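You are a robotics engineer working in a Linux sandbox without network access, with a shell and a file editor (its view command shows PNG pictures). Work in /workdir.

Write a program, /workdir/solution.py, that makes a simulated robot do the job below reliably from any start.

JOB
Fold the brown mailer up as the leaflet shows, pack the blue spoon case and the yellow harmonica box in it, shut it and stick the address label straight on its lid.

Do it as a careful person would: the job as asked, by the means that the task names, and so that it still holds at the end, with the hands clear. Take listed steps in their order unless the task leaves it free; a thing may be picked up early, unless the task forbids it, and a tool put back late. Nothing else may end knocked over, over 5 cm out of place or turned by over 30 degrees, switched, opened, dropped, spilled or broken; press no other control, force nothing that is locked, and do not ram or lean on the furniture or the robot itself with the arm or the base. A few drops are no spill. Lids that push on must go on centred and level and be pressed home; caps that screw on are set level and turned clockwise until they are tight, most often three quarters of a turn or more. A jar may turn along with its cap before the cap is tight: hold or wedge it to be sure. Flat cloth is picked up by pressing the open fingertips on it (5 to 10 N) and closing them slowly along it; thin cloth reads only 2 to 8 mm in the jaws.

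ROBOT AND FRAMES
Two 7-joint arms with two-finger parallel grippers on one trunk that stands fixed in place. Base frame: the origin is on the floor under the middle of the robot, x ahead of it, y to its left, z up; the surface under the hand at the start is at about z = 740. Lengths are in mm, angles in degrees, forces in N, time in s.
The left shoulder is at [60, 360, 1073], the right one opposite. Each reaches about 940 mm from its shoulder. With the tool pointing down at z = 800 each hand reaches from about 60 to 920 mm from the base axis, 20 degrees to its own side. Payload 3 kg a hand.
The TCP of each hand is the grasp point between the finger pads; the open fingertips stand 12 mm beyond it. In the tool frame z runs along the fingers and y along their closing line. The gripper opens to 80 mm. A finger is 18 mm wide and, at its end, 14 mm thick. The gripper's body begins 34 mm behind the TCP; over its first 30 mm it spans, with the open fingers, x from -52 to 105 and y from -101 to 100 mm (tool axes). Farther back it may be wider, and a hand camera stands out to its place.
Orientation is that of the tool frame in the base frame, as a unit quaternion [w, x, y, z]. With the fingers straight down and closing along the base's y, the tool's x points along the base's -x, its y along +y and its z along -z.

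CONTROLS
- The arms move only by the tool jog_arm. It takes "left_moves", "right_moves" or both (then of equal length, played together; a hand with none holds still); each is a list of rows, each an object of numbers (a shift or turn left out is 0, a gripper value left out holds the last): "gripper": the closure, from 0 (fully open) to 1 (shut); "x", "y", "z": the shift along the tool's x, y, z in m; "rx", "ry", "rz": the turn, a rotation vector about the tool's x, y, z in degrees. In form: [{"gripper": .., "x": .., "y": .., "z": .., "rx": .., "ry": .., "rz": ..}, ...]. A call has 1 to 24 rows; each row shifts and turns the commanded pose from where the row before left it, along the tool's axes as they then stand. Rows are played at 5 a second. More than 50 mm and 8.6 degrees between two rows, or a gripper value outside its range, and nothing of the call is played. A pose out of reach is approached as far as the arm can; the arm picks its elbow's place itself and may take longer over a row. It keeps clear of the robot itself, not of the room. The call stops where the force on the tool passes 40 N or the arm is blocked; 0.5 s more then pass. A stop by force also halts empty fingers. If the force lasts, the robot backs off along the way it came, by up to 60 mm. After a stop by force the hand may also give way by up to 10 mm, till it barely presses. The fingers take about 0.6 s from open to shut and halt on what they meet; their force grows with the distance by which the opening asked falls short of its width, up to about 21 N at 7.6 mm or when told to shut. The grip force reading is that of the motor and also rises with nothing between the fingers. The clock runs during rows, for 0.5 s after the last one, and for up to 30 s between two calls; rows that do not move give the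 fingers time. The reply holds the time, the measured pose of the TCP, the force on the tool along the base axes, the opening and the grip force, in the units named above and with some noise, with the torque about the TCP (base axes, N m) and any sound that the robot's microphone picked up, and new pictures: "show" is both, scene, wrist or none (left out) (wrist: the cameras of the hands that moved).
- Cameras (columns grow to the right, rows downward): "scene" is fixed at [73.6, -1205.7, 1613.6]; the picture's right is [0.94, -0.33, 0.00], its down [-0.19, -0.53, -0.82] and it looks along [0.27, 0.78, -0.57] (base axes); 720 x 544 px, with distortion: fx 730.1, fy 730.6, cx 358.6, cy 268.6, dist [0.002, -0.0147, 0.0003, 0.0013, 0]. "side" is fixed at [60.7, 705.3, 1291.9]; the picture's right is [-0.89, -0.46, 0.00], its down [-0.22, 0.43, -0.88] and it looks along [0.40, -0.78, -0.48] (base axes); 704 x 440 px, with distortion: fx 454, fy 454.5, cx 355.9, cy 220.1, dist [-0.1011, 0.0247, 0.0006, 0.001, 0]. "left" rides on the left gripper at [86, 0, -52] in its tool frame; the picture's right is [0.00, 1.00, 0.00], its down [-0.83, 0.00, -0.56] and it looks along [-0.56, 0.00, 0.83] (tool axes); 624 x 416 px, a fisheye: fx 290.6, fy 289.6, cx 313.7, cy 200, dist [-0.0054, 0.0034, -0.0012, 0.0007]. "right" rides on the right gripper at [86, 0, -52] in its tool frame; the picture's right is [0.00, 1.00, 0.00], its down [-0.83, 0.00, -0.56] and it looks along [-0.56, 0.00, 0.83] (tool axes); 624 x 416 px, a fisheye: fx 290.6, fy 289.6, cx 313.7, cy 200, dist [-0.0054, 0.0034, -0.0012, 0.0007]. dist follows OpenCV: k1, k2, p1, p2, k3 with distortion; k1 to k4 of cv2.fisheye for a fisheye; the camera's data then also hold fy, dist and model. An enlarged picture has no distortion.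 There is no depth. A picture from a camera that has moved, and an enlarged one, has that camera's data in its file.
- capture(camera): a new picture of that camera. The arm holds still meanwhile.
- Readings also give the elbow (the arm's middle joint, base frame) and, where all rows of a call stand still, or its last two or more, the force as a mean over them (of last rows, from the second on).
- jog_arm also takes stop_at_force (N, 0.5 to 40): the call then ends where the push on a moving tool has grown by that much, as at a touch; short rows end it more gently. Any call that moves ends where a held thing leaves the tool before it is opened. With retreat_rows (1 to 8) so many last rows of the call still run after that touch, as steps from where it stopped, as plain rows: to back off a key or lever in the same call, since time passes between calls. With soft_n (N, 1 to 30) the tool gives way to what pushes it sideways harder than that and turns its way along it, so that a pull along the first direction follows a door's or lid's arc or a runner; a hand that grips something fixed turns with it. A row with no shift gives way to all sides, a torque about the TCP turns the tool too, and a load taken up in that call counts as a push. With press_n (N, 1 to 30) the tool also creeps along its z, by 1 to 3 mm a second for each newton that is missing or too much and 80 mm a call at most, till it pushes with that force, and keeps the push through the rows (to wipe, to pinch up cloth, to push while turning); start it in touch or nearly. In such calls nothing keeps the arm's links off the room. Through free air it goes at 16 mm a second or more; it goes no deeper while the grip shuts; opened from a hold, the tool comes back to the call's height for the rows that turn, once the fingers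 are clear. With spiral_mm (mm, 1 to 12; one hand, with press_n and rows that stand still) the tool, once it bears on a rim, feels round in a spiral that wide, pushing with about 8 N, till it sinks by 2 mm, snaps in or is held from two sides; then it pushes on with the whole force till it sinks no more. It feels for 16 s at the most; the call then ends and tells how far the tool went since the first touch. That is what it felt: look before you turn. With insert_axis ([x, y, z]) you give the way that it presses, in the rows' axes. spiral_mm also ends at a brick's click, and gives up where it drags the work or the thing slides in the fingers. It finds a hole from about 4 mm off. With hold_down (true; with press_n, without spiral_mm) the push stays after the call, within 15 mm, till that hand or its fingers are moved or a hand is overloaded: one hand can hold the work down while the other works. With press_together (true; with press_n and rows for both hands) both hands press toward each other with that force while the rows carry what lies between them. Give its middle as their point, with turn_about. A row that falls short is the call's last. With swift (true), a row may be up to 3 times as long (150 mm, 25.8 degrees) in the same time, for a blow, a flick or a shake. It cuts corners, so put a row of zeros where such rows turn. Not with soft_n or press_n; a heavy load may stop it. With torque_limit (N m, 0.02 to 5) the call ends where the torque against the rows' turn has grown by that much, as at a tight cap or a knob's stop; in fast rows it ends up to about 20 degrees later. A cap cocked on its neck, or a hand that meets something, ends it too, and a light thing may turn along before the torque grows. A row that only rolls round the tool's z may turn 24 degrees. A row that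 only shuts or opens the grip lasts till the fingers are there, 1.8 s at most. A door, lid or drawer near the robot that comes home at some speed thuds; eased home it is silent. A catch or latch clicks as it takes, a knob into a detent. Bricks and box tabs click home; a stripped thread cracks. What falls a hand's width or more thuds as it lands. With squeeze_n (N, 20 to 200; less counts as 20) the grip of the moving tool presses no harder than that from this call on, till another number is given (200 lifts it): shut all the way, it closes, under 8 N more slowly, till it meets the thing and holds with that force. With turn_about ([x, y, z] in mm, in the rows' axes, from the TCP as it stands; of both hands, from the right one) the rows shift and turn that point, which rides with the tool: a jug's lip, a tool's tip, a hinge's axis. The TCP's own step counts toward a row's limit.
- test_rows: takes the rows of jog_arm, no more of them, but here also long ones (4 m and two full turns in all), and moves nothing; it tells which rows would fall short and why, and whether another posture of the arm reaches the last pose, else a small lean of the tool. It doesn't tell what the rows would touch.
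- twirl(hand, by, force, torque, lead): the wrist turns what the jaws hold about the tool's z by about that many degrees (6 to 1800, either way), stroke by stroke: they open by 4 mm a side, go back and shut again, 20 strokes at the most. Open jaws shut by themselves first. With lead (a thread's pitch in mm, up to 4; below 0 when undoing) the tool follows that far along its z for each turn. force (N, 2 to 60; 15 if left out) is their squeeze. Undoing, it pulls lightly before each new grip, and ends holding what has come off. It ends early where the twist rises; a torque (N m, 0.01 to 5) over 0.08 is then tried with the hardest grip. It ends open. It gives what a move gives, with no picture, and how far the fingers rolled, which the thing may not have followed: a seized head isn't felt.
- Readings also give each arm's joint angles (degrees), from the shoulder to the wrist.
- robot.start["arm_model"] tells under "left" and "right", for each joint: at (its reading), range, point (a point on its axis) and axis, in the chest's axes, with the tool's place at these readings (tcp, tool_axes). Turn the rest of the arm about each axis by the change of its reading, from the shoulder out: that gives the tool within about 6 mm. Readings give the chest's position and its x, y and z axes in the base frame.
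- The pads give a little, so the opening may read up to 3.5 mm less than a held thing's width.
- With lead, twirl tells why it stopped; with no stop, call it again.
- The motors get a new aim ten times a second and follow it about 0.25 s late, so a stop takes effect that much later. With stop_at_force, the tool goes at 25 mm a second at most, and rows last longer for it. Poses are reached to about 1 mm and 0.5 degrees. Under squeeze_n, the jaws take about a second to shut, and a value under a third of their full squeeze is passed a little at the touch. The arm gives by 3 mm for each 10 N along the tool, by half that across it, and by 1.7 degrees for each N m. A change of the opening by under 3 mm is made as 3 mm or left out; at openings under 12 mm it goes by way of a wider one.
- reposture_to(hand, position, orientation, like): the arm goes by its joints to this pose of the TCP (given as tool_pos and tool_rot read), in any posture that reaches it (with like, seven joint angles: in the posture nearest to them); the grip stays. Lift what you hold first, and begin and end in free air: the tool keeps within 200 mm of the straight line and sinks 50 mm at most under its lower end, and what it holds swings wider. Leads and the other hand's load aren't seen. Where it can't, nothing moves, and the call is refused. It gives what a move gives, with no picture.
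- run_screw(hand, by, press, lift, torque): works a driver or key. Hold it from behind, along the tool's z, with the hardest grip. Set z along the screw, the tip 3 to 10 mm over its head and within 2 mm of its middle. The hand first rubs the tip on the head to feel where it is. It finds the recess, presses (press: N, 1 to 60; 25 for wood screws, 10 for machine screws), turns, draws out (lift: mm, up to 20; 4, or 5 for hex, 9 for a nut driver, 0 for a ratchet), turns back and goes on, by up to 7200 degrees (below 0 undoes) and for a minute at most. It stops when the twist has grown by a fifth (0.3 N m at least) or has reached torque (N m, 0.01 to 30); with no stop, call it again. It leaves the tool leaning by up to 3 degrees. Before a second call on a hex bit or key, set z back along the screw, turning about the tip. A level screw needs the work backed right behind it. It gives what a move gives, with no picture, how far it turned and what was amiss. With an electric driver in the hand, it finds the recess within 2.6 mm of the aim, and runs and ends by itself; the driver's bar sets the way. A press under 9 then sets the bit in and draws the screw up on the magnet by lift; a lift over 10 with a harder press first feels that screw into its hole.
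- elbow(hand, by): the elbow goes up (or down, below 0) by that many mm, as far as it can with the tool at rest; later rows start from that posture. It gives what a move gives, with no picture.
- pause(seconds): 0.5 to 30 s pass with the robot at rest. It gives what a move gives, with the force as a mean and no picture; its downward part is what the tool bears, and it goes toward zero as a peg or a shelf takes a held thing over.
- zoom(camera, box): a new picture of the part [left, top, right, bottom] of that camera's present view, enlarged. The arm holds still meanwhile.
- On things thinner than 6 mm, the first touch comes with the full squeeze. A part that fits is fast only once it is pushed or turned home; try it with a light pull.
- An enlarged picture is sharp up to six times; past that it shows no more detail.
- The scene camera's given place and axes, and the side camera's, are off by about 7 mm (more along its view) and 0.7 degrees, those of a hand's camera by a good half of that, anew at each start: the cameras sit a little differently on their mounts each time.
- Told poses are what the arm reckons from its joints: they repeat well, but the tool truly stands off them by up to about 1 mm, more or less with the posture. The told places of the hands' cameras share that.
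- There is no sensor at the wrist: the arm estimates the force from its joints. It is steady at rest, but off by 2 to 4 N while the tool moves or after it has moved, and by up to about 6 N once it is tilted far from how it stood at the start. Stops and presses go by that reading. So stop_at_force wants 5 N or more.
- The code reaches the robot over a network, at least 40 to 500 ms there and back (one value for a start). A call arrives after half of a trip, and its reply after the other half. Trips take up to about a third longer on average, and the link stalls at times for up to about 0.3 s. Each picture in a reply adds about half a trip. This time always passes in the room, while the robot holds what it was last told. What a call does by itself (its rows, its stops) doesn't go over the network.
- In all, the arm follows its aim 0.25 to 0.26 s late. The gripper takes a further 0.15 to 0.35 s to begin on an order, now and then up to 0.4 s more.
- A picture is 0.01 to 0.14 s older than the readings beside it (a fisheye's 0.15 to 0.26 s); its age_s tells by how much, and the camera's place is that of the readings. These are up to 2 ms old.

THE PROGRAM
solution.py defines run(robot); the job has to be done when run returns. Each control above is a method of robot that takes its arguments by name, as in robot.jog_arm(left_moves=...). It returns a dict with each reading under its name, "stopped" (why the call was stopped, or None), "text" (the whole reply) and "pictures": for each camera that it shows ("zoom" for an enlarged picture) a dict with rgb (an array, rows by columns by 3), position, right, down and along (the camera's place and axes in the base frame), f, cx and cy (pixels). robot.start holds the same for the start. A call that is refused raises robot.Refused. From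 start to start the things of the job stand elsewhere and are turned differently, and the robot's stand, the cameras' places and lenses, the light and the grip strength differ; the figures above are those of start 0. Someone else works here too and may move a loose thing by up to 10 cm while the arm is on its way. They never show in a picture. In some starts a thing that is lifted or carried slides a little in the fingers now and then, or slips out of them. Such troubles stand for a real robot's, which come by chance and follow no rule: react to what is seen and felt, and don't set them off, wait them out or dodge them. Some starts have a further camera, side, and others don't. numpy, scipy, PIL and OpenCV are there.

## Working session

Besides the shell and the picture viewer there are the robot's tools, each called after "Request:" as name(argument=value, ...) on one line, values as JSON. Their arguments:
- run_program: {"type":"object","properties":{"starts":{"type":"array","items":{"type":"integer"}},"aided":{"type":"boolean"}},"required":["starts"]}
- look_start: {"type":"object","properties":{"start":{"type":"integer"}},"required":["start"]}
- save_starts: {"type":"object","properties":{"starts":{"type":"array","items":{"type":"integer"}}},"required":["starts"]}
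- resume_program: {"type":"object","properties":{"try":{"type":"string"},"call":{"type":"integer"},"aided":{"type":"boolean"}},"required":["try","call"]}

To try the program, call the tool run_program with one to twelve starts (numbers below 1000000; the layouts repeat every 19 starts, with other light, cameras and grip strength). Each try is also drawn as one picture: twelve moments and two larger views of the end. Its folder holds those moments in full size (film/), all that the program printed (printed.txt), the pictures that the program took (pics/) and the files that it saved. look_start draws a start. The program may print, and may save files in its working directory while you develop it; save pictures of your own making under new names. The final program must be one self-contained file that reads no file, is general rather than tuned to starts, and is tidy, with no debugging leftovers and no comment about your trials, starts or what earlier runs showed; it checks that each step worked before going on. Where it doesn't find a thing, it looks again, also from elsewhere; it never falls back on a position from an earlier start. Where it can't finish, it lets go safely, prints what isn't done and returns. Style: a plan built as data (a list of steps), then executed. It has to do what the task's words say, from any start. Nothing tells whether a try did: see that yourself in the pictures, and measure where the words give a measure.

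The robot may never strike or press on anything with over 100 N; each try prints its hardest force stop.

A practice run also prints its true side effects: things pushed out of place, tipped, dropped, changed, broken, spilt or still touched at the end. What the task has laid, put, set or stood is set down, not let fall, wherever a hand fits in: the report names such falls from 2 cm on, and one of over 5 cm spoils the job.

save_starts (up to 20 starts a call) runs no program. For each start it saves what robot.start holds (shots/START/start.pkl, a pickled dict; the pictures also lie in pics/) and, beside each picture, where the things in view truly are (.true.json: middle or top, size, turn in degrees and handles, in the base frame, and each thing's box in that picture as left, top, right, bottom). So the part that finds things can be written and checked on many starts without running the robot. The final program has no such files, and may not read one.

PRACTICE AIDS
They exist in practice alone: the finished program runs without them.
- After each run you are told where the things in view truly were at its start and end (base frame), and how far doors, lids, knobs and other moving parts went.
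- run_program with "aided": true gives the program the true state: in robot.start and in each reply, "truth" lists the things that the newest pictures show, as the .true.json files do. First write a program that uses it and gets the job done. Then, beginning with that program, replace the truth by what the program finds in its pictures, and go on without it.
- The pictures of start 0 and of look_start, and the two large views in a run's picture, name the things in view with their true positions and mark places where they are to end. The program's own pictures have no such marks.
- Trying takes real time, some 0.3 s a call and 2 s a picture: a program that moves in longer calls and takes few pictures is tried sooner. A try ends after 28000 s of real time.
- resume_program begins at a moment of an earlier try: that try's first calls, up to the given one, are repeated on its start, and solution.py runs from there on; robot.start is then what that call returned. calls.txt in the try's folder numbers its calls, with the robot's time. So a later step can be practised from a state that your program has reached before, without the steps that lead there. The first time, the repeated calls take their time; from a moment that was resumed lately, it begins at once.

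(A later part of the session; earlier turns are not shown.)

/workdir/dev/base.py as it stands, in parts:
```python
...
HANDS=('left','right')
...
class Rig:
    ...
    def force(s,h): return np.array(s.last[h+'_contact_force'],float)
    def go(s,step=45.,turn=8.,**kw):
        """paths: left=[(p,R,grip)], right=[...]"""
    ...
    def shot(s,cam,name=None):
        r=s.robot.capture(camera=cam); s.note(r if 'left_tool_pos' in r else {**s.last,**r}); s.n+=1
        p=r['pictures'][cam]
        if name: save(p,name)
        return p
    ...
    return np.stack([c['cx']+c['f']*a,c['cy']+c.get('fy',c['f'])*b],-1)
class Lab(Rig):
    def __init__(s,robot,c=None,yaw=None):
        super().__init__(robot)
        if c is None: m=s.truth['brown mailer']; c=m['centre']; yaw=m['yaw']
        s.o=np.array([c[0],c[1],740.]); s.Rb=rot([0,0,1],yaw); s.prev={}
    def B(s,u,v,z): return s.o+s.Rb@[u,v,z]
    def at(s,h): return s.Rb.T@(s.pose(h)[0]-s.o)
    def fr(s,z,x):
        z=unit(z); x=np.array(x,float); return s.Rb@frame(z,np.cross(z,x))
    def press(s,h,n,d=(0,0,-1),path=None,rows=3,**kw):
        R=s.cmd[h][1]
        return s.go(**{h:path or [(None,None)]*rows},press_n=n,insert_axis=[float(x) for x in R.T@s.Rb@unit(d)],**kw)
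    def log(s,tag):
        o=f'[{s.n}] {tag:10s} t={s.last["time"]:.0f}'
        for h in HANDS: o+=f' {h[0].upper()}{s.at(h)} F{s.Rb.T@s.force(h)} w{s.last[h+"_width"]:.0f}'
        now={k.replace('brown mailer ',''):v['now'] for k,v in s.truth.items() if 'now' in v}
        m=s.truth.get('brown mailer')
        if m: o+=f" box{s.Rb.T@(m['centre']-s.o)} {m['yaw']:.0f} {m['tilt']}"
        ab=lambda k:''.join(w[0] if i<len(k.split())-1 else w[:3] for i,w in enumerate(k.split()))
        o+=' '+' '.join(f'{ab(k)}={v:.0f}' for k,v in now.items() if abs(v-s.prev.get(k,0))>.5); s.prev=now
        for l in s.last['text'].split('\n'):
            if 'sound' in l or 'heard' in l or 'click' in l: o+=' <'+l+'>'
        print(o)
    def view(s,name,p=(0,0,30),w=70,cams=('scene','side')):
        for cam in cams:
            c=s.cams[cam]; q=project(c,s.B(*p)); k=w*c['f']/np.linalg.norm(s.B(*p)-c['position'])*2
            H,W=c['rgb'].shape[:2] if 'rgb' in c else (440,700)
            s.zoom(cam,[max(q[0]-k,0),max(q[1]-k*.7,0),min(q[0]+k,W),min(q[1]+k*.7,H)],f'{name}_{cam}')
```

Request:
run_program(starts=[18], aided=true)

```text
start 18: the program ran to its end; ended at 39 s after 27 calls; force stops 0; side effects: sold box is still touched; picture: runs/007_start18/film.png
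truly, at the start (base frame, mm): brown mailer middle [486.0, -87.0, 741.0], turned -66.0 degrees; blue spoon case middle [509.0, 349.0, 756.0], turned -132.0 degrees; brown mailer inside top [490.0, -85.0, 743.0], turned -66.0 degrees; yellow harmonica box middle [572.0, 287.0, 757.0], turned -139.0 degrees; address label middle [558.0, -388.0, 815.0], turned -93.0 degrees; label feeder middle [593.0, -389.0, 777.0], turned -93.0 degrees; brown mailer right wall top middle [555.0, -238.0, 741.0], turned to 0.0 degrees (shut 90.0, open 0.0); brown mailer right inner wall middle [568.0, -267.0, 741.0], turned to 0.0 degrees (shut 90.0, open 0.0); brown mailer right outer wall middle [541.0, -208.0, 741.0], turned to 0.0 degrees (shut 90.0, open 0.0); brown mailer right front ear middle [455.0, -242.0, 741.0], turned to -0.0 degrees (shut 90.0, open 0.0); sold tray middle [540.0, 318.0, 745.0], turned -135.0 degrees; brown mailer right back ear middle [623.0, -166.0, 741.0], turned to 0.0 degrees (shut 90.0, open 0.0); brown mailer front wall middle [401.0, -125.0, 741.0], turned to 0.0 degrees (shut 90.0, open 0.0); brown mailer left lid wing middle [609.0, 94.0, 741.0], turned to 0.0 degrees (shut 90.0, open 0.0); brown mailer back wall middle [571.0, -48.0, 741.0], turned to -0.0 degrees (shut 90.0, open 0.0); brown mailer right lid wing middle [703.0, -113.0, 741.0], turned to 0.0 degrees (shut 90.0, open 0.0)
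truly, at the end (base frame, mm): brown mailer middle [487.0, -87.0, 741.0], turned -65.0 degrees; blue spoon case middle [509.0, 349.0, 756.0], turned -132.0 degrees; brown mailer inside top [491.0, -85.0, 743.0], turned -65.0 degrees; yellow harmonica box middle [572.0, 287.0, 757.0], turned -139.0 degrees; address label middle [558.0, -388.0, 815.0], turned -93.0 degrees; brown mailer left outer wall middle [431.0, 34.0, 742.0], turned to 0.2 degrees (shut 90.0, open 0.0); brown mailer right front ear middle [457.0, -242.0, 742.0], turned to -0.0 degrees (shut 90.0, open 0.0); brown mailer left wall top middle [418.0, 64.0, 742.0], turned to -0.0 degrees (shut 90.0, open 0.0); brown mailer front wall middle [402.0, -126.0, 742.0], turned to 1.1 degrees (shut 90.0, open 0.0); brown mailer left back ear middle [517.0, 69.0, 742.0], turned to 0.1 degrees (shut 90.0, open 0.0); brown mailer left front ear middle [349.0, -8.0, 742.0], turned to 0.0 degrees (shut 90.0, open 0.0); brown mailer left inner wall middle [404.0, 93.0, 742.0], turned to -0.0 degrees (shut 90.0, open 0.0); brown mailer back wall middle [572.0, -47.0, 741.0], turned to 0.0 degrees (shut 90.0, open 0.0); brown mailer right outer wall middle [542.0, -207.0, 742.0], turned to -0.0 degrees (shut 90.0, open 0.0); brown mailer right wall top middle [556.0, -237.0, 742.0], turned to -0.0 degrees (shut 90.0, open 0.0); brown mailer right inner wall middle [570.0, -267.0, 742.0], turned to -0.0 degrees (shut 90.0, open 0.0)
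truly, parts that move: brown mailer right wall top turns from 90 (shut) to 0 (open) degrees: 0 at the start, 0 to 0 on the way, -0 at the end; brown mailer right inner wall turns from 90 (shut) to 0 (open) degrees: 0 at the start, 0 to 0 on the way, -0 at the end; brown mailer right outer wall turns from 90 (shut) to 0 (open) degrees: 0 at the start, 0 to 0 on the way, -0 at the end; brown mailer right front ear turns from 90 (shut) to 0 (open) degrees: -0 at the start, -0 to -0 on the way, -0 at the end; brown mailer right back ear turns from 90 (shut) to 0 (open) degrees: 0 at the start, 0 to 0 on the way, 0 at the end; brown mailer front wall turns from 90 (shut) to 0 (open) degrees: 0 at the start, 0 to 1.1 on the way, 1.1 at the end; brown mailer left lid wing turns from 90 (shut) to 0 (open) degrees: 0 at the start, 0 to 0 on the way, 0 at the end; brown mailer back wall turns from 90 (shut) to 0 (open) degrees: -0 at the start, -0 to -0 on the way, 0 at the end
w0 box[0. 0. 1.] -66 0 
[8] L 13       t=15 L[-90.4   0.4  17.1] F[ 1.  -1.4 13.8] w0 R[  79.3 -140.6   14.8] F[-0.8  0.5 -1.1] w0 box[0. 0. 1.] -66 0 
[9] L 12       t=16 L[-90.4   0.4  17.1] F[ 0.6 -1.9 16.4] w0 R[  79.2 -140.7   14.8] F[-0.8  0.5 -1.1] w0 box[0. 0. 1.] -66 0 
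[10] R 12       t=18 L[-90.4   0.4  17.1] F[ 0.5 -1.6 16.1] w0 R[  79.3 -141.6   12.3] F[-0.8  0.2  0.6] w0 box[0. 0. 1.] -66 0 
[11] R 11       t=19 L[-90.4   0.4  17.1] F[ 0.4 -1.8 16.1] w0 R[  79.2 -141.5   12.1] F[0.1 0.5 2.3] w0 box[0. 0. 1.] -66 0 
[12] R 10       t=20 L[-90.4   0.4  17.1] F[ 0.9 -1.3 16. ] w0 R[  79.2 -141.5   12.1] F[-1.1 -2.   6.6] w0 box[0. 0. 1.] -66 0 
[13] R 13       t=21 L[-90.4   0.4  17.1] F[ 0.6 -1.7 16.3] w0 R[  79.8 -140.9   13.4] F[-0.4  0.1 -0.4] w0 box[0. 0. 1.] -66 0 
[14] Rv -138    t=23 L[-90.4   0.4  17.1] F[ 0.7 -1.6 16.2] w0 R[  80.  -138.2   13.5] F[-1.6  0.1 -1.1] w0 box[0. 0. 1.] -66 0 
[15] Rv -137    t=24 L[-90.4   0.4  17.1] F[ 0.8 -1.7 16.1] w0 R[  79.1 -137.2   14. ] F[-0.9  0.6 -0.4] w0 box[0. 0. 1.] -66 0 
[16] Rv -136    t=25 L[-90.4   0.4  17.1] F[ 0.7 -1.6 16. ] w0 R[  79.6 -136.7   14. ] F[-0.4 -0.8 -0.7] w0 box[0. 0. 1.] -66 0 
[17] Rv -135    t=26 L[-90.3   0.5  17.1] F[ 0.6 -1.6 16.2] w0 R[  79.5 -135.7   14. ] F[-1.4 -0.8 -0.4] w0 box[0. 0. 1.] -66 0 
[18] Rv -134    t=27 L[-90.3   0.5  17.1] F[ 0.7 -1.5 15.9] w0 R[  79.7 -135.3   14.1] F[-2.4 -2.  -0.7] w0 box[0. 0. 1.] -66 0 
[19] arc 2      t=28 L[-90.3   0.6  17.1] F[ 1.  -1.3 16. ] w0 R[  79.8 -134.5   15.1] F[-1.5 -1.  -1. ] w0 box[0.4 0.9 1. ] -65 0 fwal=1
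[20] arc 4      t=29 L[-90.2   0.7  17.1] F[ 1.  -1.3 16. ] w0 R[  79.4 -133.9   18.2] F[-0.5 -1.  -1.5] w0 box[0.4 0.9 1. ] -65 0 
[21] arc 6      t=30 L[-90.2   0.7  17.1] F[ 1.3 -1.  15.7] w0 R[  79.9 -133.9   19.8] F[ 0.1  0.2 -1.2] w0 box[0.4 0.9 1. ] -65 0 
[22] arc 10     t=32 L[-90.2   0.7  17.1] F[ 1.2 -1.1 16.2] w0 R[  79.1 -133.    23.5] F[-0.3 -1.2 -1.2] w0 box[0.4 0.9 1. ] -65 0 
[23] arc 15     t=34 L[-90.2   0.7  17.1] F[ 0.9 -1.2 15.9] w0 R[  79.7 -132.7   28.4] F[-0.5  1.1 -0.6] w0 box[0.4 0.9 1. ] -65 0 
[24] arc 20     t=35 L[-90.2   0.7  17.1] F[ 1.5 -0.9 15.7] w0 R[  80.  -130.3   34. ] F[-0.7 -0.3 -1.7] w0 box[0.4 0.9 1. ] -65 0 
[25] arc 30     t=38 L[-90.2   0.7  17.1] F[ 0.9 -0.9 15.7] w0 R[  79.7 -126.4   42.4] F[-0.4  0.5 -0.1] w0 box[0.4 0.9 1. ] -65 0 
[27] end        t=38 L[-90.2   0.7  17.1] F[ 0.9 -0.9 15.7] w0 R[  79.7 -126.4   42.4] F[-0.4  0.5 -0.1] w0 box[0.4 0.9 1. ] -65 0
```

```bash
cd /workdir; python3 - <<'E'
s=open('dev/base.py').read()
s=s.replace("""    def log(s,tag):
""","""    def log(s,tag,pic=None):
        if pic: s.shot(pic)
""")
s=s.replace("""o+=f' {h[0].upper()}{s.at(h)} F{s.Rb.T@s.force(h)} w{s.last[h+"_width"]:.0f}'""","""o+=f' {h[0].upper()}{s.at(h)} F{s.Rb.T@s.force(h)} w{s.last[h+"_width"]:.1f} g{s.last[h+"_grasp_force"]:.0f}' if h in s.hs else ''""")
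s=s.replace("class Lab(Rig):\n","class Lab(Rig):\n    hs=HANDS\n")
open('dev/base.py','w').write(s)
E
cat > dev/e2.py <<'E'
def run(robot):
    g=Lab(robot); B=g.B; g.cams=robot.start['pictures']; g.hs=['right']
    g.go(left=[([450,350,1000],None,0)])
    def pose(v,z,tilt,w):
        # far lower edge of the inner finger at (v,z)
        t=math.radians(tilt); R=g.fr([0,-math.sin(t),-math.cos(t)],[1,0,0])
        return (B(40,v,z)-R@[0,-(w/2+14)*np.sign((g.Rb.T@R)[1,1])*-1,12],R)
    p,R=pose(-33,3,-1.5,80)
    g.go(right=[(p+[0,0,60],R,80),(p+[0,0,4],R,80)]); g.log('above')
    g.go(right=[(p-[0,0,4.5],R,80)],step=1); g.log('pressed','right')
    for w in (76,73,70,67):
        g.go(right=[(None,None,w)]*2); g.log(f'w{w}')
    w=g.last['right_width']; v=g.at('right')[1]+w/2+14
    g.log('closed','right')
    for t in (2,5,10,15,20,25,30):
        g.go(right=[pose(v,-1.5,t,w)],turn=1.5); g.log(f'tilt {t}','right')
    g.view('a',(30,-90,20))
    g.go(right=[(None,None,80)]*2); g.log('open','right')
    g.go(right=[(g.cmd['right'][0]+g.Rb@[0,-10,60],None)]); g.log('away','right')
    robot.pause(seconds=10); g.log('later','right')
E
cat dev/base.py dev/e2.py > solution.py
```

```text
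(no output)
```

Request:
run_program(starts=[18], aided=true)

```text
start 18: the program ran to its end; ended at 37 s after 31 calls; force stops 1, the hardest at 40 N; side effects: none; picture: runs/008_start18/film.png
truly, at the start (base frame, mm): brown mailer middle [486.0, -87.0, 741.0], turned -66.0 degrees; blue spoon case middle [509.0, 349.0, 756.0], turned -132.0 degrees; brown mailer inside top [490.0, -85.0, 743.0], turned -66.0 degrees; yellow harmonica box middle [572.0, 287.0, 757.0], turned -139.0 degrees; address label middle [558.0, -388.0, 815.0], turned -93.0 degrees; label feeder middle [593.0, -389.0, 777.0], turned -93.0 degrees; brown mailer right wall top middle [555.0, -238.0, 741.0], turned to 0.0 degrees (shut 90.0, open 0.0); brown mailer right inner wall middle [568.0, -267.0, 741.0], turned to 0.0 degrees (shut 90.0, open 0.0); brown mailer right outer wall middle [541.0, -208.0, 741.0], turned to 0.0 degrees (shut 90.0, open 0.0); brown mailer right front ear middle [455.0, -242.0, 741.0], turned to -0.0 degrees (shut 90.0, open 0.0); sold tray middle [540.0, 318.0, 745.0], turned -135.0 degrees; brown mailer right back ear middle [623.0, -166.0, 741.0], turned to 0.0 degrees (shut 90.0, open 0.0); brown mailer front wall middle [401.0, -125.0, 741.0], turned to 0.0 degrees (shut 90.0, open 0.0); brown mailer left lid wing middle [609.0, 94.0, 741.0], turned to 0.0 degrees (shut 90.0, open 0.0); brown mailer back wall middle [571.0, -48.0, 741.0], turned to -0.0 degrees (shut 90.0, open 0.0); brown mailer right lid wing middle [703.0, -113.0, 741.0], turned to 0.0 degrees (shut 90.0, open 0.0)
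truly, at the end (base frame, mm): brown mailer middle [492.0, -84.0, 741.0], turned -65.0 degrees; blue spoon case middle [509.0, 349.0, 756.0], turned -132.0 degrees; brown mailer inside top [496.0, -82.0, 743.0], turned -65.0 degrees; yellow harmonica box middle [572.0, 287.0, 757.0], turned -139.0 degrees; address label middle [558.0, -388.0, 815.0], turned -93.0 degrees; brown mailer front wall middle [407.0, -123.0, 742.0], turned to 0.5 degrees (shut 90.0, open 0.0); brown mailer right front ear middle [462.0, -239.0, 742.0], turned to 0.0 degrees (shut 90.0, open 0.0); brown mailer right outer wall middle [548.0, -204.0, 742.0], turned to 0.3 degrees (shut 90.0, open 0.0); brown mailer right wall top middle [562.0, -234.0, 742.0], turned to -0.0 degrees (shut 90.0, open 0.0); brown mailer left front ear middle [355.0, -5.0, 742.0], turned to 0.3 degrees (shut 90.0, open 0.0); brown mailer right inner wall middle [575.0, -264.0, 742.0], turned to -0.0 degrees (shut 90.0, open 0.0); brown mailer back wall middle [577.0, -44.0, 741.0], turned to -0.0 degrees (shut 90.0, open 0.0); brown mailer left outer wall middle [437.0, 37.0, 742.0], turned to 0.3 degrees (shut 90.0, open 0.0); brown mailer right back ear middle [630.0, -162.0, 742.0], turned to 0.0 degrees (shut 90.0, open 0.0); brown mailer left wall top middle [423.0, 67.0, 742.0], turned to -0.0 degrees (shut 90.0, open 0.0); brown mailer left back ear middle [522.0, 72.0, 742.0], turned to 0.2 degrees (shut 90.0, open 0.0)
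truly, parts that move: brown mailer right wall top turns from 90 (shut) to 0 (open) degrees: 0 at the start, 0 to 0 on the way, -0 at the end; brown mailer right inner wall turns from 90 (shut) to 0 (open) degrees: 0 at the start, 0 to 0 on the way, -0 at the end; brown mailer right outer wall turns from 90 (shut) to 0 (open) degrees: 0 at the start, 0 to 0.4 on the way, 0.3 at the end; brown mailer right front ear turns from 90 (shut) to 0 (open) degrees: -0 at the start, -0 to -0 on the way, 0 at the end; brown mailer right back ear turns from 90 (shut) to 0 (open) degrees: 0 at the start, 0 to 0 on the way, 0 at the end; brown mailer front wall turns from 90 (shut) to 0 (open) degrees: 0 at the start, 0 to 3.8 on the way, 0.5 at the end; brown mailer left lid wing turns from 90 (shut) to 0 (open) degrees: 0 at the start, 0 to 0 on the way, 0 at the end; brown mailer back wall turns from 90 (shut) to 0 (open) degrees: -0 at the start, -0 to -0 on the way, -0 at the end
[2] above      t=6 R[ 39.4 -87.1  17.5] F[-0.4  0.7  0.9] w80.0 g0 box[0. 0. 1.] -66 0 
[4] pressed    t=8 R[ 39.3 -87.3  13.7] F[-0.1 -3.1 11.5] w79.8 g0 box[0. 0. 1.] -66 0 
[5] w76        t=9 R[ 39.4 -86.7  13.8] F[-0.7 -0.7 12. ] w75.2 g0 box[-0.4 -0.9  1. ] -66 0 
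[6] w73        t=10 R[ 39.4 -86.5  13.8] F[-0.4 -1.6 11.3] w74.0 g6 box[-0.4 -0.9  1. ] -66 0 
[7] w70        t=12 R[ 39.2 -86.5  13.8] F[-1.4 -3.8 10.9] w71.0 g3 box[-0.5  1.3  1. ] -66 0 
[8] w67        t=13 R[ 39.2 -86.7  13.8] F[-0.2 -3.6 10.6] w69.4 g8 box[-0.5  1.3  1. ] -66 0 
[9] closed     t=13 R[ 39.2 -86.7  13.8] F[-0.2 -3.6 10.6] w69.4 g8 box[-0.5  1.3  1. ] -66 0 
[11] tilt 2     t=14 R[ 38.9 -84.9  16. ] F[-2.3 -1.5  7.4] w67.8 g3 box[-0.6  3.6  1. ] -66 0 fwal=4
[13] tilt 5     t=16 R[ 39.  -83.9  18.1] F[-1.  -1.8  7.8] w66.7 g0 box[-0.6  3.6  1. ] -66 0 fwal=0
[15] tilt 10    t=17 R[ 39.4 -82.   21.7] F[-1.4 -2.3  8.1] w66.4 g0 box[-0.6  3.6  1. ] -66 0 
[17] tilt 15    t=18 R[ 39.4 -80.2  25.9] F[-1.9 -1.1  5.6] w66.5 g0 box[-0.6  3.6  1. ] -66 0 
[19] tilt 20    t=20 R[ 39.2 -78.1  29.6] F[-1.6 -0.7  6.4] w66.5 g0 box[-0.6  3.6  1. ] -66 0 
[21] tilt 25    t=21 R[ 39.1 -75.4  33.2] F[-2.2  0.4  6.5] w66.4 g0 box[-0.6  3.6  1. ] -66 0 
[23] tilt 30    t=23 R[ 39.3 -72.7  36.2] F[-3.8 -1.2  7.1] w66.1 g0 box[-0.6  3.6  1. ] -66 0 
  STOP stopped in row 1 (right hand): the force on the tool passed its limit at 40 N (the readings are from after the stop); the commanded pose is now the measured one
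[27] open       t=25 R[ 39.5 -71.8  39.5] F[-1.5  1.6  2.5] w79.8 g0 box[-0.8  8.   1. ] -65 0 
[29] away       t=26 R[ 39.1 -82.6  98.3] F[-1.7 -0.8 -1.1] w76.7 g0 box[-0.3  6.7  1. ] -65 0 
[30] later      t=26 R[ 39.1 -82.6  98.3] F[-1.7 -0.8 -1.1] w76.7 g0 box[-0.3  6.7  1. ] -65 0
```

```bash
cd /workdir; R=runs/008_start18; ls $R/pics/*png | tr '\n' ' '; python3 - <<'E'
import cv2,glob,numpy as np
fs=sorted(glob.glob('/workdir/runs/008_start18/pics/*right.png'))[1:7]
ims=[cv2.resize(cv2.imread(f)[200:416,120:510],None,fx=1.6,fy=1.6,interpolation=cv2.INTER_CUBIC) for f in fs]
cv2.imwrite('/tmp/v.png',np.vstack([np.hstack(ims[:3]),np.hstack(ims[3:])]))
E
```

```text
runs/008_start18/pics/000_left.png runs/008_start18/pics/000_right.png runs/008_start18/pics/000_scene.png runs/008_start18/pics/000_side.png runs/008_start18/pics/005_right.png runs/008_start18/pics/011_right.png runs/008_start18/pics/013_right.png runs/008_start18/pics/015_right.png runs/008_start18/pics/018_right.png runs/008_start18/pics/020_right.png runs/008_start18/pics/022_right.png runs/008_start18/pics/024_right.png runs/008_start18/pics/027_right.png runs/008_start18/pics/028_zoom.png runs/008_start18/pics/029_zoom.png runs/008_start18/pics/031_right.png runs/008_start18/pics/033_right.png runs/008_start18/pics/036_right.png 
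```

View /tmp/v.png

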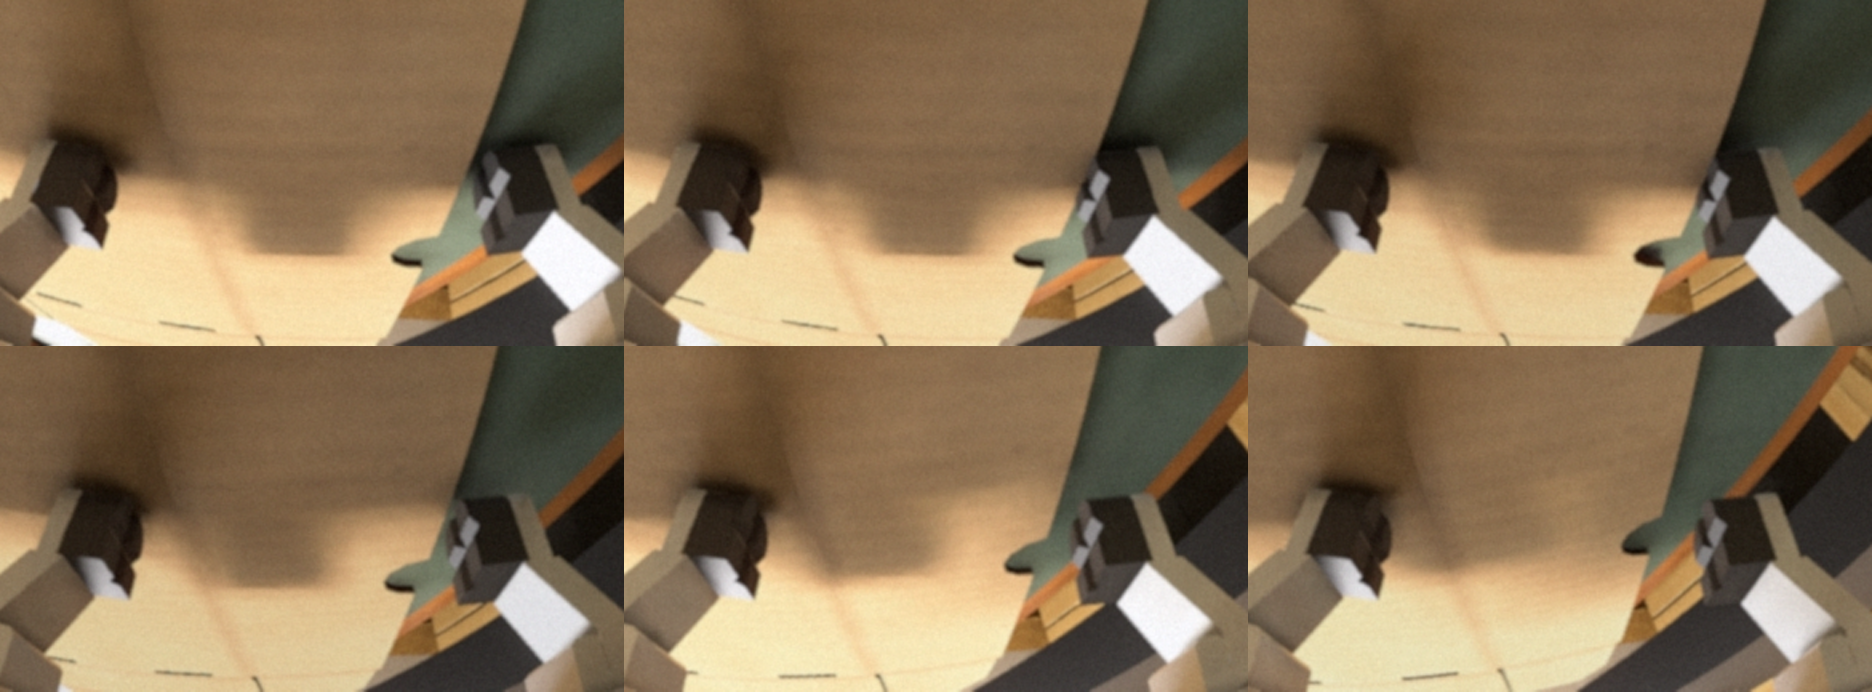

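```bash
cd /workdir; cat > dev/e2.py <<'E'
def run(robot):
    g=Lab(robot); B=g.B; g.cams=robot.start['pictures']; g.hs=['right']
    g.go(left=[([450,350,1000],None,0)])
    def pose(v,z,tilt,w,ask=None):
        t=math.radians(tilt); R=g.fr([0,-math.sin(t),-math.cos(t)],[1,0,0])
        return (B(40,v,z)-R@[0,(w/2+14)*np.sign((g.Rb.T@R)[1,1]),12],R,ask)
    p,R,_=pose(-33,3,-2,80)
    g.go(right=[(p+[0,0,60],R,80),(p+[0,0,4],R,80)]); g.log('above')
    g.go(right=[(p-[0,0,7],R,80)],step=1); g.log('pressed')
    g.go(right=[(None,None,66)]*2); g.log('w66')
    g.go(right=[(None,None)]*5); g.log('w66')
    path=[]
    for i in range(1,7):
        t=-2+i*2; ask=66-3*((i+1)//2); w=ask+4
        path.append(pose(-123+w+14+1,-4,t,w,ask))
    g.go(right=path); g.log('tilt10','right')
    g.go(right=[(None,None)]*10); g.log('wait','right')
    w=g.last['right_width']
    for t in (20,30):
        g.go(right=[pose(-123+w+14+1,-4,t,w,54)],turn=2); g.log(f'tilt {t}','right')
    g.view('a',(30,-90,20))
E
cat dev/base.py dev/e2.py > solution.py
```

```text
(no output)
```

Request:
run_program(starts=[18], aided=true)

```text
start 18: the program ran to its end; ended at 19 s after 15 calls; force stops 1, the hardest at 40 N; side effects: sold box is still touched; picture: runs/009_start18/film.png
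truly, at the start (base frame, mm): brown mailer middle [486.0, -87.0, 741.0], turned -66.0 degrees; blue spoon case middle [509.0, 349.0, 756.0], turned -132.0 degrees; brown mailer inside top [490.0, -85.0, 743.0], turned -66.0 degrees; yellow harmonica box middle [572.0, 287.0, 757.0], turned -139.0 degrees; address label middle [558.0, -388.0, 815.0], turned -93.0 degrees; label feeder middle [593.0, -389.0, 777.0], turned -93.0 degrees; brown mailer right wall top middle [555.0, -238.0, 741.0], turned to 0.0 degrees (shut 90.0, open 0.0); brown mailer right inner wall middle [568.0, -267.0, 741.0], turned to 0.0 degrees (shut 90.0, open 0.0); brown mailer right outer wall middle [541.0, -208.0, 741.0], turned to 0.0 degrees (shut 90.0, open 0.0); brown mailer right front ear middle [455.0, -242.0, 741.0], turned to -0.0 degrees (shut 90.0, open 0.0); sold tray middle [540.0, 318.0, 745.0], turned -135.0 degrees; brown mailer right back ear middle [623.0, -166.0, 741.0], turned to 0.0 degrees (shut 90.0, open 0.0); brown mailer front wall middle [401.0, -125.0, 741.0], turned to 0.0 degrees (shut 90.0, open 0.0); brown mailer left lid wing middle [609.0, 94.0, 741.0], turned to 0.0 degrees (shut 90.0, open 0.0); brown mailer back wall middle [571.0, -48.0, 741.0], turned to -0.0 degrees (shut 90.0, open 0.0); brown mailer right lid wing middle [703.0, -113.0, 741.0], turned to 0.0 degrees (shut 90.0, open 0.0)
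truly, at the end (base frame, mm): brown mailer middle [484.0, -87.0, 741.0], turned -66.0 degrees; blue spoon case middle [509.0, 349.0, 756.0], turned -132.0 degrees; brown mailer inside top [488.0, -85.0, 743.0], turned -66.0 degrees; yellow harmonica box middle [572.0, 287.0, 757.0], turned -139.0 degrees; address label middle [558.0, -388.0, 815.0], turned -93.0 degrees; brown mailer front wall middle [399.0, -125.0, 742.0], turned to 0.2 degrees (shut 90.0, open 0.0); brown mailer right front ear middle [453.0, -242.0, 742.0], turned to 0.0 degrees (shut 90.0, open 0.0); brown mailer right outer wall middle [539.0, -208.0, 742.0], turned to 0.1 degrees (shut 90.0, open 0.0); brown mailer right wall top middle [552.0, -238.0, 742.0], turned to -0.0 degrees (shut 90.0, open 0.0); brown mailer left front ear middle [348.0, -7.0, 742.0], turned to 0.0 degrees (shut 90.0, open 0.0); brown mailer right inner wall middle [565.0, -267.0, 742.0], turned to -0.0 degrees (shut 90.0, open 0.0); brown mailer back wall middle [570.0, -48.0, 742.0], turned to -0.0 degrees (shut 90.0, open 0.0); brown mailer left outer wall middle [430.0, 35.0, 742.0], turned to 0.0 degrees (shut 90.0, open 0.0); brown mailer right back ear middle [621.0, -166.0, 742.0], turned to 0.0 degrees (shut 90.0, open 0.0); brown mailer left wall top middle [416.0, 65.0, 742.0], turned to -0.0 degrees (shut 90.0, open 0.0); brown mailer left back ear middle [516.0, 68.0, 742.0], turned to 0.1 degrees (shut 90.0, open 0.0)
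truly, parts that move: brown mailer right wall top turns from 90 (shut) to 0 (open) degrees: 0 at the start, 0 to 0 on the way, -0 at the end; brown mailer right inner wall turns from 90 (shut) to 0 (open) degrees: 0 at the start, 0 to 0 on the way, -0 at the end; brown mailer right outer wall turns from 90 (shut) to 0 (open) degrees: 0 at the start, 0 to 0.1 on the way, 0.1 at the end; brown mailer right front ear turns from 90 (shut) to 0 (open) degrees: -0 at the start, -0 to -0 on the way, 0 at the end; brown mailer right back ear turns from 90 (shut) to 0 (open) degrees: 0 at the start, 0 to 0 on the way, 0 at the end; brown mailer front wall turns from 90 (shut) to 0 (open) degrees: 0 at the start, 0 to 0.2 on the way, 0.2 at the end; brown mailer left lid wing turns from 90 (shut) to 0 (open) degrees: 0 at the start, 0 to 0 on the way, 0 at the end; brown mailer back wall turns from 90 (shut) to 0 (open) degrees: -0 at the start, -0 to -0 on the way, -0 at the end
[2] above      t=6 R[ 39.6 -88.   16.5] F[-0.3  0.8  0.8] w80.0 g0 box[0. 0. 1.] -66 0 
[3] pressed    t=8 R[ 39.8 -87.7  13.6] F[-0.7 -6.4 24.6] w80.0 g0 box[0. 0. 1.] -66 0 
  STOP stopped in row 1 (right hand): the force on the tool passed its limit at 40 N (the readings are from after the stop); the commanded pose is now the measured one
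[4] w66        t=9 R[ 40.2 -86.3  14.2] F[-0.6 -0.2  4.6] w77.4 g0 box[-0.3  6.7  2. ] -65 0 
[5] w66        t=11 R[ 40.2 -86.4  14.1] F[-0.9  0.1  1.1] w77.4 g0 box[-0.3  6.7  2. ] -65 0 
[7] tilt10     t=13 R[ 39.8 -84.8  20.5] F[0.  3.9 9.8] w57.1 g1 box[-0.5  1.3  1. ] -66 0 
[9] wait       t=15 R[ 39.8 -85.   20.5] F[-0.4  3.9  9.8] w57.0 g2 box[-0.5  1.3  1. ] -66 0 
[11] tilt 20    t=17 R[ 39.5 -82.3  26.7] F[-1.3  3.4 10.9] w53.9 g0 box[-1.3 -0.5  1. ] -66 0 
[13] tilt 30    t=18 R[ 39.8 -77.9  32.3] F[-1.8  3.2 10.3] w53.7 g0 box[-0.8 -1.8  1. ] -66 0
```

```bash
cd /workdir; cat > dev/e2.py <<'E'
def run(robot):
    g=Lab(robot); B=g.B; g.cams=robot.start['pictures']; g.hs=['right']
    g.go(left=[([450,350,1000],None,0)])
    def pose(v,z,tilt,w,ask=None):
        t=math.radians(tilt); R=g.fr([0,-math.sin(t),-math.cos(t)],[1,0,0])
        return (B(40,v,z)-R@[0,(w/2+14)*np.sign((g.Rb.T@R)[1,1]),12],R,ask)
    p,R,_=pose(-33,3,-1.7,80)
    g.go(right=[(p+[0,0,60],R,80),(p+[0,0,4],R,80)]); g.log('above')
    g.go(right=[(p-[0,0,4.5],R,80)],step=1); g.log('pressed','right')
    g.go(right=[(None,None,w) for w in (76,73,70,67,64,64,64)]); g.log('w64')
    w=g.last['right_width']; v=g.at('right')[1]+w/2+14
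    path=[]
    for i in range(1,9):
        t=-1.7+i*2.5; ask=64-3*((i+1)//3)
        path.append(pose(v-i*.7,-2.5,t,w-i*.7,ask))
    g.go(right=path); g.log('tilt18')
    g.go(right=[(None,None)]*10); g.log('wait')
    g.go(right=[(None,None)]*10); g.log('wait','right')
    g.view('a',(30,-90,20))
E
cat dev/base.py dev/e2.py > solution.py
```

```text
(no output)
```

Request:
run_program(starts=[18], aided=true)

```text
start 18: the program ran to its end; ended at 16 s after 11 calls; force stops 2, the hardest at 40 N; side effects: none; picture: runs/010_start18/film.png
truly, at the start (base frame, mm): brown mailer middle [486.0, -87.0, 741.0], turned -66.0 degrees; blue spoon case middle [509.0, 349.0, 756.0], turned -132.0 degrees; brown mailer inside top [490.0, -85.0, 743.0], turned -66.0 degrees; yellow harmonica box middle [572.0, 287.0, 757.0], turned -139.0 degrees; address label middle [558.0, -388.0, 815.0], turned -93.0 degrees; label feeder middle [593.0, -389.0, 777.0], turned -93.0 degrees; brown mailer right wall top middle [555.0, -238.0, 741.0], turned to 0.0 degrees (shut 90.0, open 0.0); brown mailer right inner wall middle [568.0, -267.0, 741.0], turned to 0.0 degrees (shut 90.0, open 0.0); brown mailer right outer wall middle [541.0, -208.0, 741.0], turned to 0.0 degrees (shut 90.0, open 0.0); brown mailer right front ear middle [455.0, -242.0, 741.0], turned to -0.0 degrees (shut 90.0, open 0.0); sold tray middle [540.0, 318.0, 745.0], turned -135.0 degrees; brown mailer right back ear middle [623.0, -166.0, 741.0], turned to 0.0 degrees (shut 90.0, open 0.0); brown mailer front wall middle [401.0, -125.0, 741.0], turned to 0.0 degrees (shut 90.0, open 0.0); brown mailer left lid wing middle [609.0, 94.0, 741.0], turned to 0.0 degrees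 (shut 90.0, open 0.0); brown mailer back wall middle [571.0, -48.0, 741.0], turned to -0.0 degrees (shut 90.0, open 0.0); brown mailer right lid wing middle [703.0, -113.0, 741.0], turned to 0.0 degrees (shut 90.0, open 0.0)
truly, at the end (base frame, mm): brown mailer middle [492.0, -84.0, 742.0], turned -66.0 degrees; blue spoon case middle [509.0, 349.0, 756.0], turned -132.0 degrees; brown mailer inside top [496.0, -82.0, 743.0], turned -66.0 degrees; yellow harmonica box middle [572.0, 287.0, 757.0], turned -139.0 degrees; address label middle [558.0, -388.0, 815.0], turned -93.0 degrees; brown mailer front wall middle [407.0, -123.0, 742.0], turned to 0.3 degrees (shut 90.0, open 0.0); brown mailer right front ear middle [461.0, -239.0, 742.0], turned to 0.1 degrees (shut 90.0, open 0.0); brown mailer right outer wall middle [547.0, -205.0, 742.0], turned to 0.3 degrees (shut 90.0, open 0.0); brown mailer right wall top middle [561.0, -235.0, 742.0], turned to -0.0 degrees (shut 90.0, open 0.0); brown mailer left front ear middle [355.0, -5.0, 742.0], turned to 0.0 degrees (shut 90.0, open 0.0); brown mailer right inner wall middle [574.0, -264.0, 742.0], turned to -0.0 degrees (shut 90.0, open 0.0); brown mailer back wall middle [577.0, -45.0, 742.0], turned to -0.0 degrees (shut 90.0, open 0.0); brown mailer left outer wall middle [437.0, 37.0, 742.0], turned to 0.1 degrees (shut 90.0, open 0.0); brown mailer right back ear middle [629.0, -163.0, 742.0], turned to 0.1 degrees (shut 90.0, open 0.0); brown mailer left wall top middle [423.0, 67.0, 742.0], turned to -0.0 degrees (shut 90.0, open 0.0); brown mailer left back ear middle [523.0, 71.0, 742.0], turned to 0.0 degrees (shut 90.0, open 0.0)
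truly, parts that move: brown mailer right wall top turns from 90 (shut) to 0 (open) degrees: 0 at the start, 0 to 0 on the way, -0 at the end; brown mailer right inner wall turns from 90 (shut) to 0 (open) degrees: 0 at the start, 0 to 0 on the way, -0 at the end; brown mailer right outer wall turns from 90 (shut) to 0 (open) degrees: 0 at the start, 0 to 0.3 on the way, 0.3 at the end; brown mailer right front ear turns from 90 (shut) to 0 (open) degrees: -0 at the start, -0 to 0.1 on the way, 0.1 at the end; brown mailer right back ear turns from 90 (shut) to 0 (open) degrees: 0 at the start, 0 to 0.1 on the way, 0.1 at the end; brown mailer front wall turns from 90 (shut) to 0 (open) degrees: 0 at the start, 0 to 0.3 on the way, 0.3 at the end; brown mailer left lid wing turns from 90 (shut) to 0 (open) degrees: 0 at the start, 0 to 0 on the way, 0 at the end; brown mailer back wall turns from 90 (shut) to 0 (open) degrees: -0 at the start, -0 to -0 on the way, -0 at the end
[2] above      t=6 R[ 39.7 -86.9  17.1] F[-0.5  0.7  0.7] w80.0 g0 box[0. 0. 1.] -66 0 
[4] pressed    t=8 R[ 39.5 -87.3  13.7] F[ 0.3 -4.  14.7] w79.8 g0 box[0. 0. 1.] -66 0 
  STOP stopped in row 3 (right hand): the force on the tool passed its limit at 40 N (the readings are from after the stop); the commanded pose is now the measured one
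[5] w64        t=9 R[ 39.8 -87.3  13.8] F[-0.1  0.   1.3] w69.7 g0 box[-0.5  1.3  2. ] -66 0 
  STOP stopped in row 3 (right hand): the force on the tool passed its limit at 40 N (the readings are from after the stop); the commanded pose is now the measured one
[6] tilt18     t=10 R[ 39.8 -85.6  15.2] F[-0.8  0.8 -1.6] w65.3 g0 box[-0.3  6.7  2. ] -66 0 
[7] wait       t=13 R[ 39.8 -85.6  15.2] F[-0.8  0.7 -1.6] w65.3 g0 box[-0.3  6.7  2. ] -66 0 
[9] wait       t=15 R[ 39.8 -85.6  15.2] F[-0.8  0.8 -1.6] w65.3 g0 box[-0.3  6.7  2. ] -66 0
```

```bash
cd /workdir; cat > dev/e2.py <<'E'
def run(robot):
    g=Lab(robot); B=g.B; g.cams=robot.start['pictures']
    RL=g.fr([.42,0,-.9],[1,0,0]); RR=g.fr([-.1,0,-1],[1,0,0])
    g.go(right=[([400,-350,950],None,0)])
    g.go(left=[(B(-90,0,120),RL,80),(B(-90,0,24),RL),(B(-90,0,19),RL)]); g.log('above')
    g.go(right=[(B(80,-141,100),RR,0),(B(80,-141,18),RR,0),(B(80,-141,15),RR,0)]); g.log('r above')
    g.go(left=[(B(-90,0,12),RL)],right=[(B(80,-141,11),RR)],step=.5); g.log('down')
    z=g.at('right')[2]+.4
    g.go(right=[(B(80,-140,z),RR,0)],step=.5); g.log('up')
    for v in (-136,-134,-132,-130,-128):
        g.go(right=[(B(80,v,z),RR,0)],step=.5); g.log(f'Rv {v}')
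        if (g.Rb.T@g.force('right'))[1]<-6: break
    g.shot('right')
    for th in (3,6,10,15,20,30):
        t=math.radians(th)
        g.go(right=[(B(80,v+59*(1-math.cos(t)),z+59*math.sin(t)),RR,0)],step=1); g.log(f'arc {th}')
    g.view('a',(30,-90,20))
    g.log('end')
E
cat dev/base.py dev/e2.py > solution.py
```

```text
(no output)
```

Request:
run_program(starts=[18], aided=true)

```text
start 18: the program ran to its end; ended at 34 s after 19 calls; force stops 0; side effects: sold box is still touched; sold box front is still touched; picture: runs/011_start18/film.png
truly, at the start (base frame, mm): brown mailer middle [486.0, -87.0, 741.0], turned -66.0 degrees; blue spoon case middle [509.0, 349.0, 756.0], turned -132.0 degrees; brown mailer inside top [490.0, -85.0, 743.0], turned -66.0 degrees; yellow harmonica box middle [572.0, 287.0, 757.0], turned -139.0 degrees; address label middle [558.0, -388.0, 815.0], turned -93.0 degrees; label feeder middle [593.0, -389.0, 777.0], turned -93.0 degrees; brown mailer right wall top middle [555.0, -238.0, 741.0], turned to 0.0 degrees (shut 90.0, open 0.0); brown mailer right inner wall middle [568.0, -267.0, 741.0], turned to 0.0 degrees (shut 90.0, open 0.0); brown mailer right outer wall middle [541.0, -208.0, 741.0], turned to 0.0 degrees (shut 90.0, open 0.0); brown mailer right front ear middle [455.0, -242.0, 741.0], turned to -0.0 degrees (shut 90.0, open 0.0); sold tray middle [540.0, 318.0, 745.0], turned -135.0 degrees; brown mailer right back ear middle [623.0, -166.0, 741.0], turned to 0.0 degrees (shut 90.0, open 0.0); brown mailer front wall middle [401.0, -125.0, 741.0], turned to 0.0 degrees (shut 90.0, open 0.0); brown mailer left lid wing middle [609.0, 94.0, 741.0], turned to 0.0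 degrees (shut 90.0, open 0.0); brown mailer back wall middle [571.0, -48.0, 741.0], turned to -0.0 degrees (shut 90.0, open 0.0); brown mailer right lid wing middle [703.0, -113.0, 741.0], turned to 0.0 degrees (shut 90.0, open 0.0)
truly, at the end (base frame, mm): brown mailer middle [493.0, -82.0, 750.0], turned -63.0 degrees; blue spoon case middle [509.0, 349.0, 756.0], turned -132.0 degrees; brown mailer inside top [496.0, -80.0, 752.0], turned -63.0 degrees; yellow harmonica box middle [572.0, 287.0, 757.0], turned -139.0 degrees; address label middle [558.0, -388.0, 815.0], turned -93.0 degrees; brown mailer left outer wall middle [432.0, 36.0, 741.0], turned to 5.1 degrees (shut 90.0, open 0.0); brown mailer right front ear middle [469.0, -238.0, 767.0], turned to 0.0 degrees (shut 90.0, open 0.0); brown mailer left wall top middle [417.0, 65.0, 742.0], turned to -0.0 degrees (shut 90.0, open 0.0); brown mailer front wall middle [410.0, -124.0, 756.0], turned to 10.6 degrees (shut 90.0, open 0.0); brown mailer left back ear middle [517.0, 74.0, 742.0], turned to 4.7 degrees (shut 90.0, open 0.0); brown mailer left front ear middle [353.0, -9.0, 746.0], turned to 4.1 degrees (shut 90.0, open 0.0); brown mailer left inner wall middle [403.0, 94.0, 742.0], turned to -0.0 degrees (shut 90.0, open 0.0); brown mailer back wall middle [576.0, -40.0, 751.0], turned to 0.6 degrees (shut 90.0, open 0.0); brown mailer right outer wall middle [553.0, -200.0, 762.0], turned to -0.0 degrees (shut 90.0, open 0.0); brown mailer right wall top middle [568.0, -230.0, 765.0], turned to -0.0 degrees (shut 90.0, open 0.0); brown mailer right inner wall middle [582.0, -258.0, 768.0], turned to -0.0 degrees (shut 90.0, open 0.0)
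truly, parts that move: brown mailer right wall top turns from 90 (shut) to 0 (open) degrees: 0 at the start, 0 to 0 on the way, -0 at the end; brown mailer right inner wall turns from 90 (shut) to 0 (open) degrees: 0 at the start, 0 to 0 on the way, -0 at the end; brown mailer right outer wall turns from 90 (shut) to 0 (open) degrees: 0 at the start, 0 to 0 on the way, -0 at the end; brown mailer right front ear turns from 90 (shut) to 0 (open) degrees: -0 at the start, -0 to -0 on the way, 0 at the end; brown mailer right back ear turns from 90 (shut) to 0 (open) degrees: 0 at the start, 0 to 0 on the way, 0 at the end; brown mailer front wall turns from 90 (shut) to 0 (open) degrees: 0 at the start, 0 to 10.6 on the way, 10.6 at the end; brown mailer left lid wing turns from 90 (shut) to 0 (open) degrees: 0 at the start, 0 to 0 on the way, 0 at the end; brown mailer back wall turns from 90 (shut) to 0 (open) degrees: -0 at the start, -0 to 0.6 on the way, 0.6 at the end
[2] above      t=6 L[-89.8   1.1  18.7] F[ 0.6 -0.2  0.8] w80.0 g0 R[ 205.  -185.5  210.3] F[-1.9  1.4 -0.5] w0.0 g26 box[0. 0. 1.] -66 0 
[3] r above    t=10 L[-90.2   1.2  18.7] F[0.5 0.2 0.5] w80.0 g0 R[  79.8 -141.4   14.5] F[-0.8  0.5 -1.3] w0.0 g26 box[0. 0. 1.] -66 0 
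[4] down       t=14 L[-89.9   0.6  17.3] F[-1.  -0.4 16.7] w80.0 g0 R[  79.7 -140.6   13.2] F[-0.3 -0.3  6.5] w0.0 g26 box[0. 0. 1.] -66 0 
[5] up         t=16 L[-89.9   0.6  17.3] F[-1.  -0.6 16.5] w80.0 g0 R[  79.1 -139.4   13.1] F[-0.2 -1.7  0.1] w0.0 g26 box[0. 0. 1.] -66 0 
[6] Rv -136    t=18 L[-89.8   0.7  17.3] F[-1.1 -0.6 16.5] w80.0 g0 R[  79.6 -136.1   13.5] F[-1.7  0.4 -0.4] w0.0 g25 box[0. 0. 1.] -66 0 
[7] Rv -134    t=19 L[-89.9   0.9  17.3] F[-0.9 -1.  16.7] w80.0 g0 R[  79.5 -134.5   13.7] F[-0.3 -4.4 -0.1] w0.0 g25 box[0.4 0.9 1. ] -65 0 
[8] Rv -132    t=20 L[-89.9   1.2  17.3] F[-0.7 -0.9 16.5] w80.0 g0 R[  79.9 -133.8   13.6] F[ 0.6 -4.4 -0.4] w0.0 g26 box[-0.5  1.3  1. ] -65 0 
[9] Rv -130    t=22 L[-90.2   1.7  17.2] F[-0.2  0.2 16.7] w80.0 g0 R[  80.3 -131.9   13.4] F[ 1.4 -4.7 -0.1] w0.0 g26 box[-0.1  2.2  1. ] -65 0 
[10] Rv -128    t=23 L[-90.1   2.4  17.2] F[-0.5  1.4 16.6] w80.0 g0 R[  80.9 -129.7   13.7] F[ 2.4 -5.6  1.4] w0.0 g26 box[-0.6  3.6  1. ] -64 0 
[12] arc 3      t=25 L[-90.1   2.4  17.2] F[-0.6  1.3 16.7] w80.0 g0 R[  80.7 -129.7   15.4] F[ 2.3 -3.2 -1.4] w0.0 g26 box[-0.6  3.6  1. ] -64 0 fwal=2
[13] arc 6      t=26 L[-90.2   2.5  17.3] F[-0.3  1.7 16.4] w80.0 g0 R[  80.6 -129.3   18.5] F[ 3.  -2.8 -1.1] w0.0 g26 box[-0.6  3.6  2. ] -64 0 fwal=4
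[14] arc 10     t=28 L[-90.2   2.7  17.4] F[-0.8  1.8 16.7] w80.0 g0 R[  80.4 -128.3   22.6] F[ 3.1 -4.6 -2.5] w0.0 g26 box[-1.1  4.9  3. ] -64 1 fwal=6 lfear=1 lowal=1 lbear=1
[15] arc 15     t=29 L[-90.2   2.9  17.6] F[-0.6  2.3 17. ] w79.9 g0 R[  80.  -127.1   27.3] F[ 2.3 -5.2 -3.4] w0.0 g26 box[-1.1  4.9  5. ] -64 2 fwal=7 lfear=1 lowal=2 lbear=2
[16] arc 20     t=31 L[-90.3   3.5  17.7] F[-0.8  2.7 17.6] w79.9 g0 R[  80.  -125.8   32.1] F[ 2.2 -3.4 -2. ] w0.0 g25 box[-0.7  5.8  7. ] -64 3 fwal=8 lfear=3 lowal=3 lbear=3
[17] arc 30     t=34 L[-90.3   4.1  18.1] F[-0.6  3.9 17.9] w79.8 g0 R[  80.1 -122.5   40.3] F[ 2.8 -8.2 -3.1] w0.0 g26 box[-2.1  7.5 10. ] -63 5 fwal=11 lfear=4 lowal=5 lbear=5
[19] end        t=34 L[-90.3   4.1  18.1] F[-0.6  3.9 17.9] w79.8 g0 R[  80.1 -122.5   40.3] F[ 2.8 -8.2 -3.1] w0.0 g26 box[-1.7  8.4 10. ] -63 5
```

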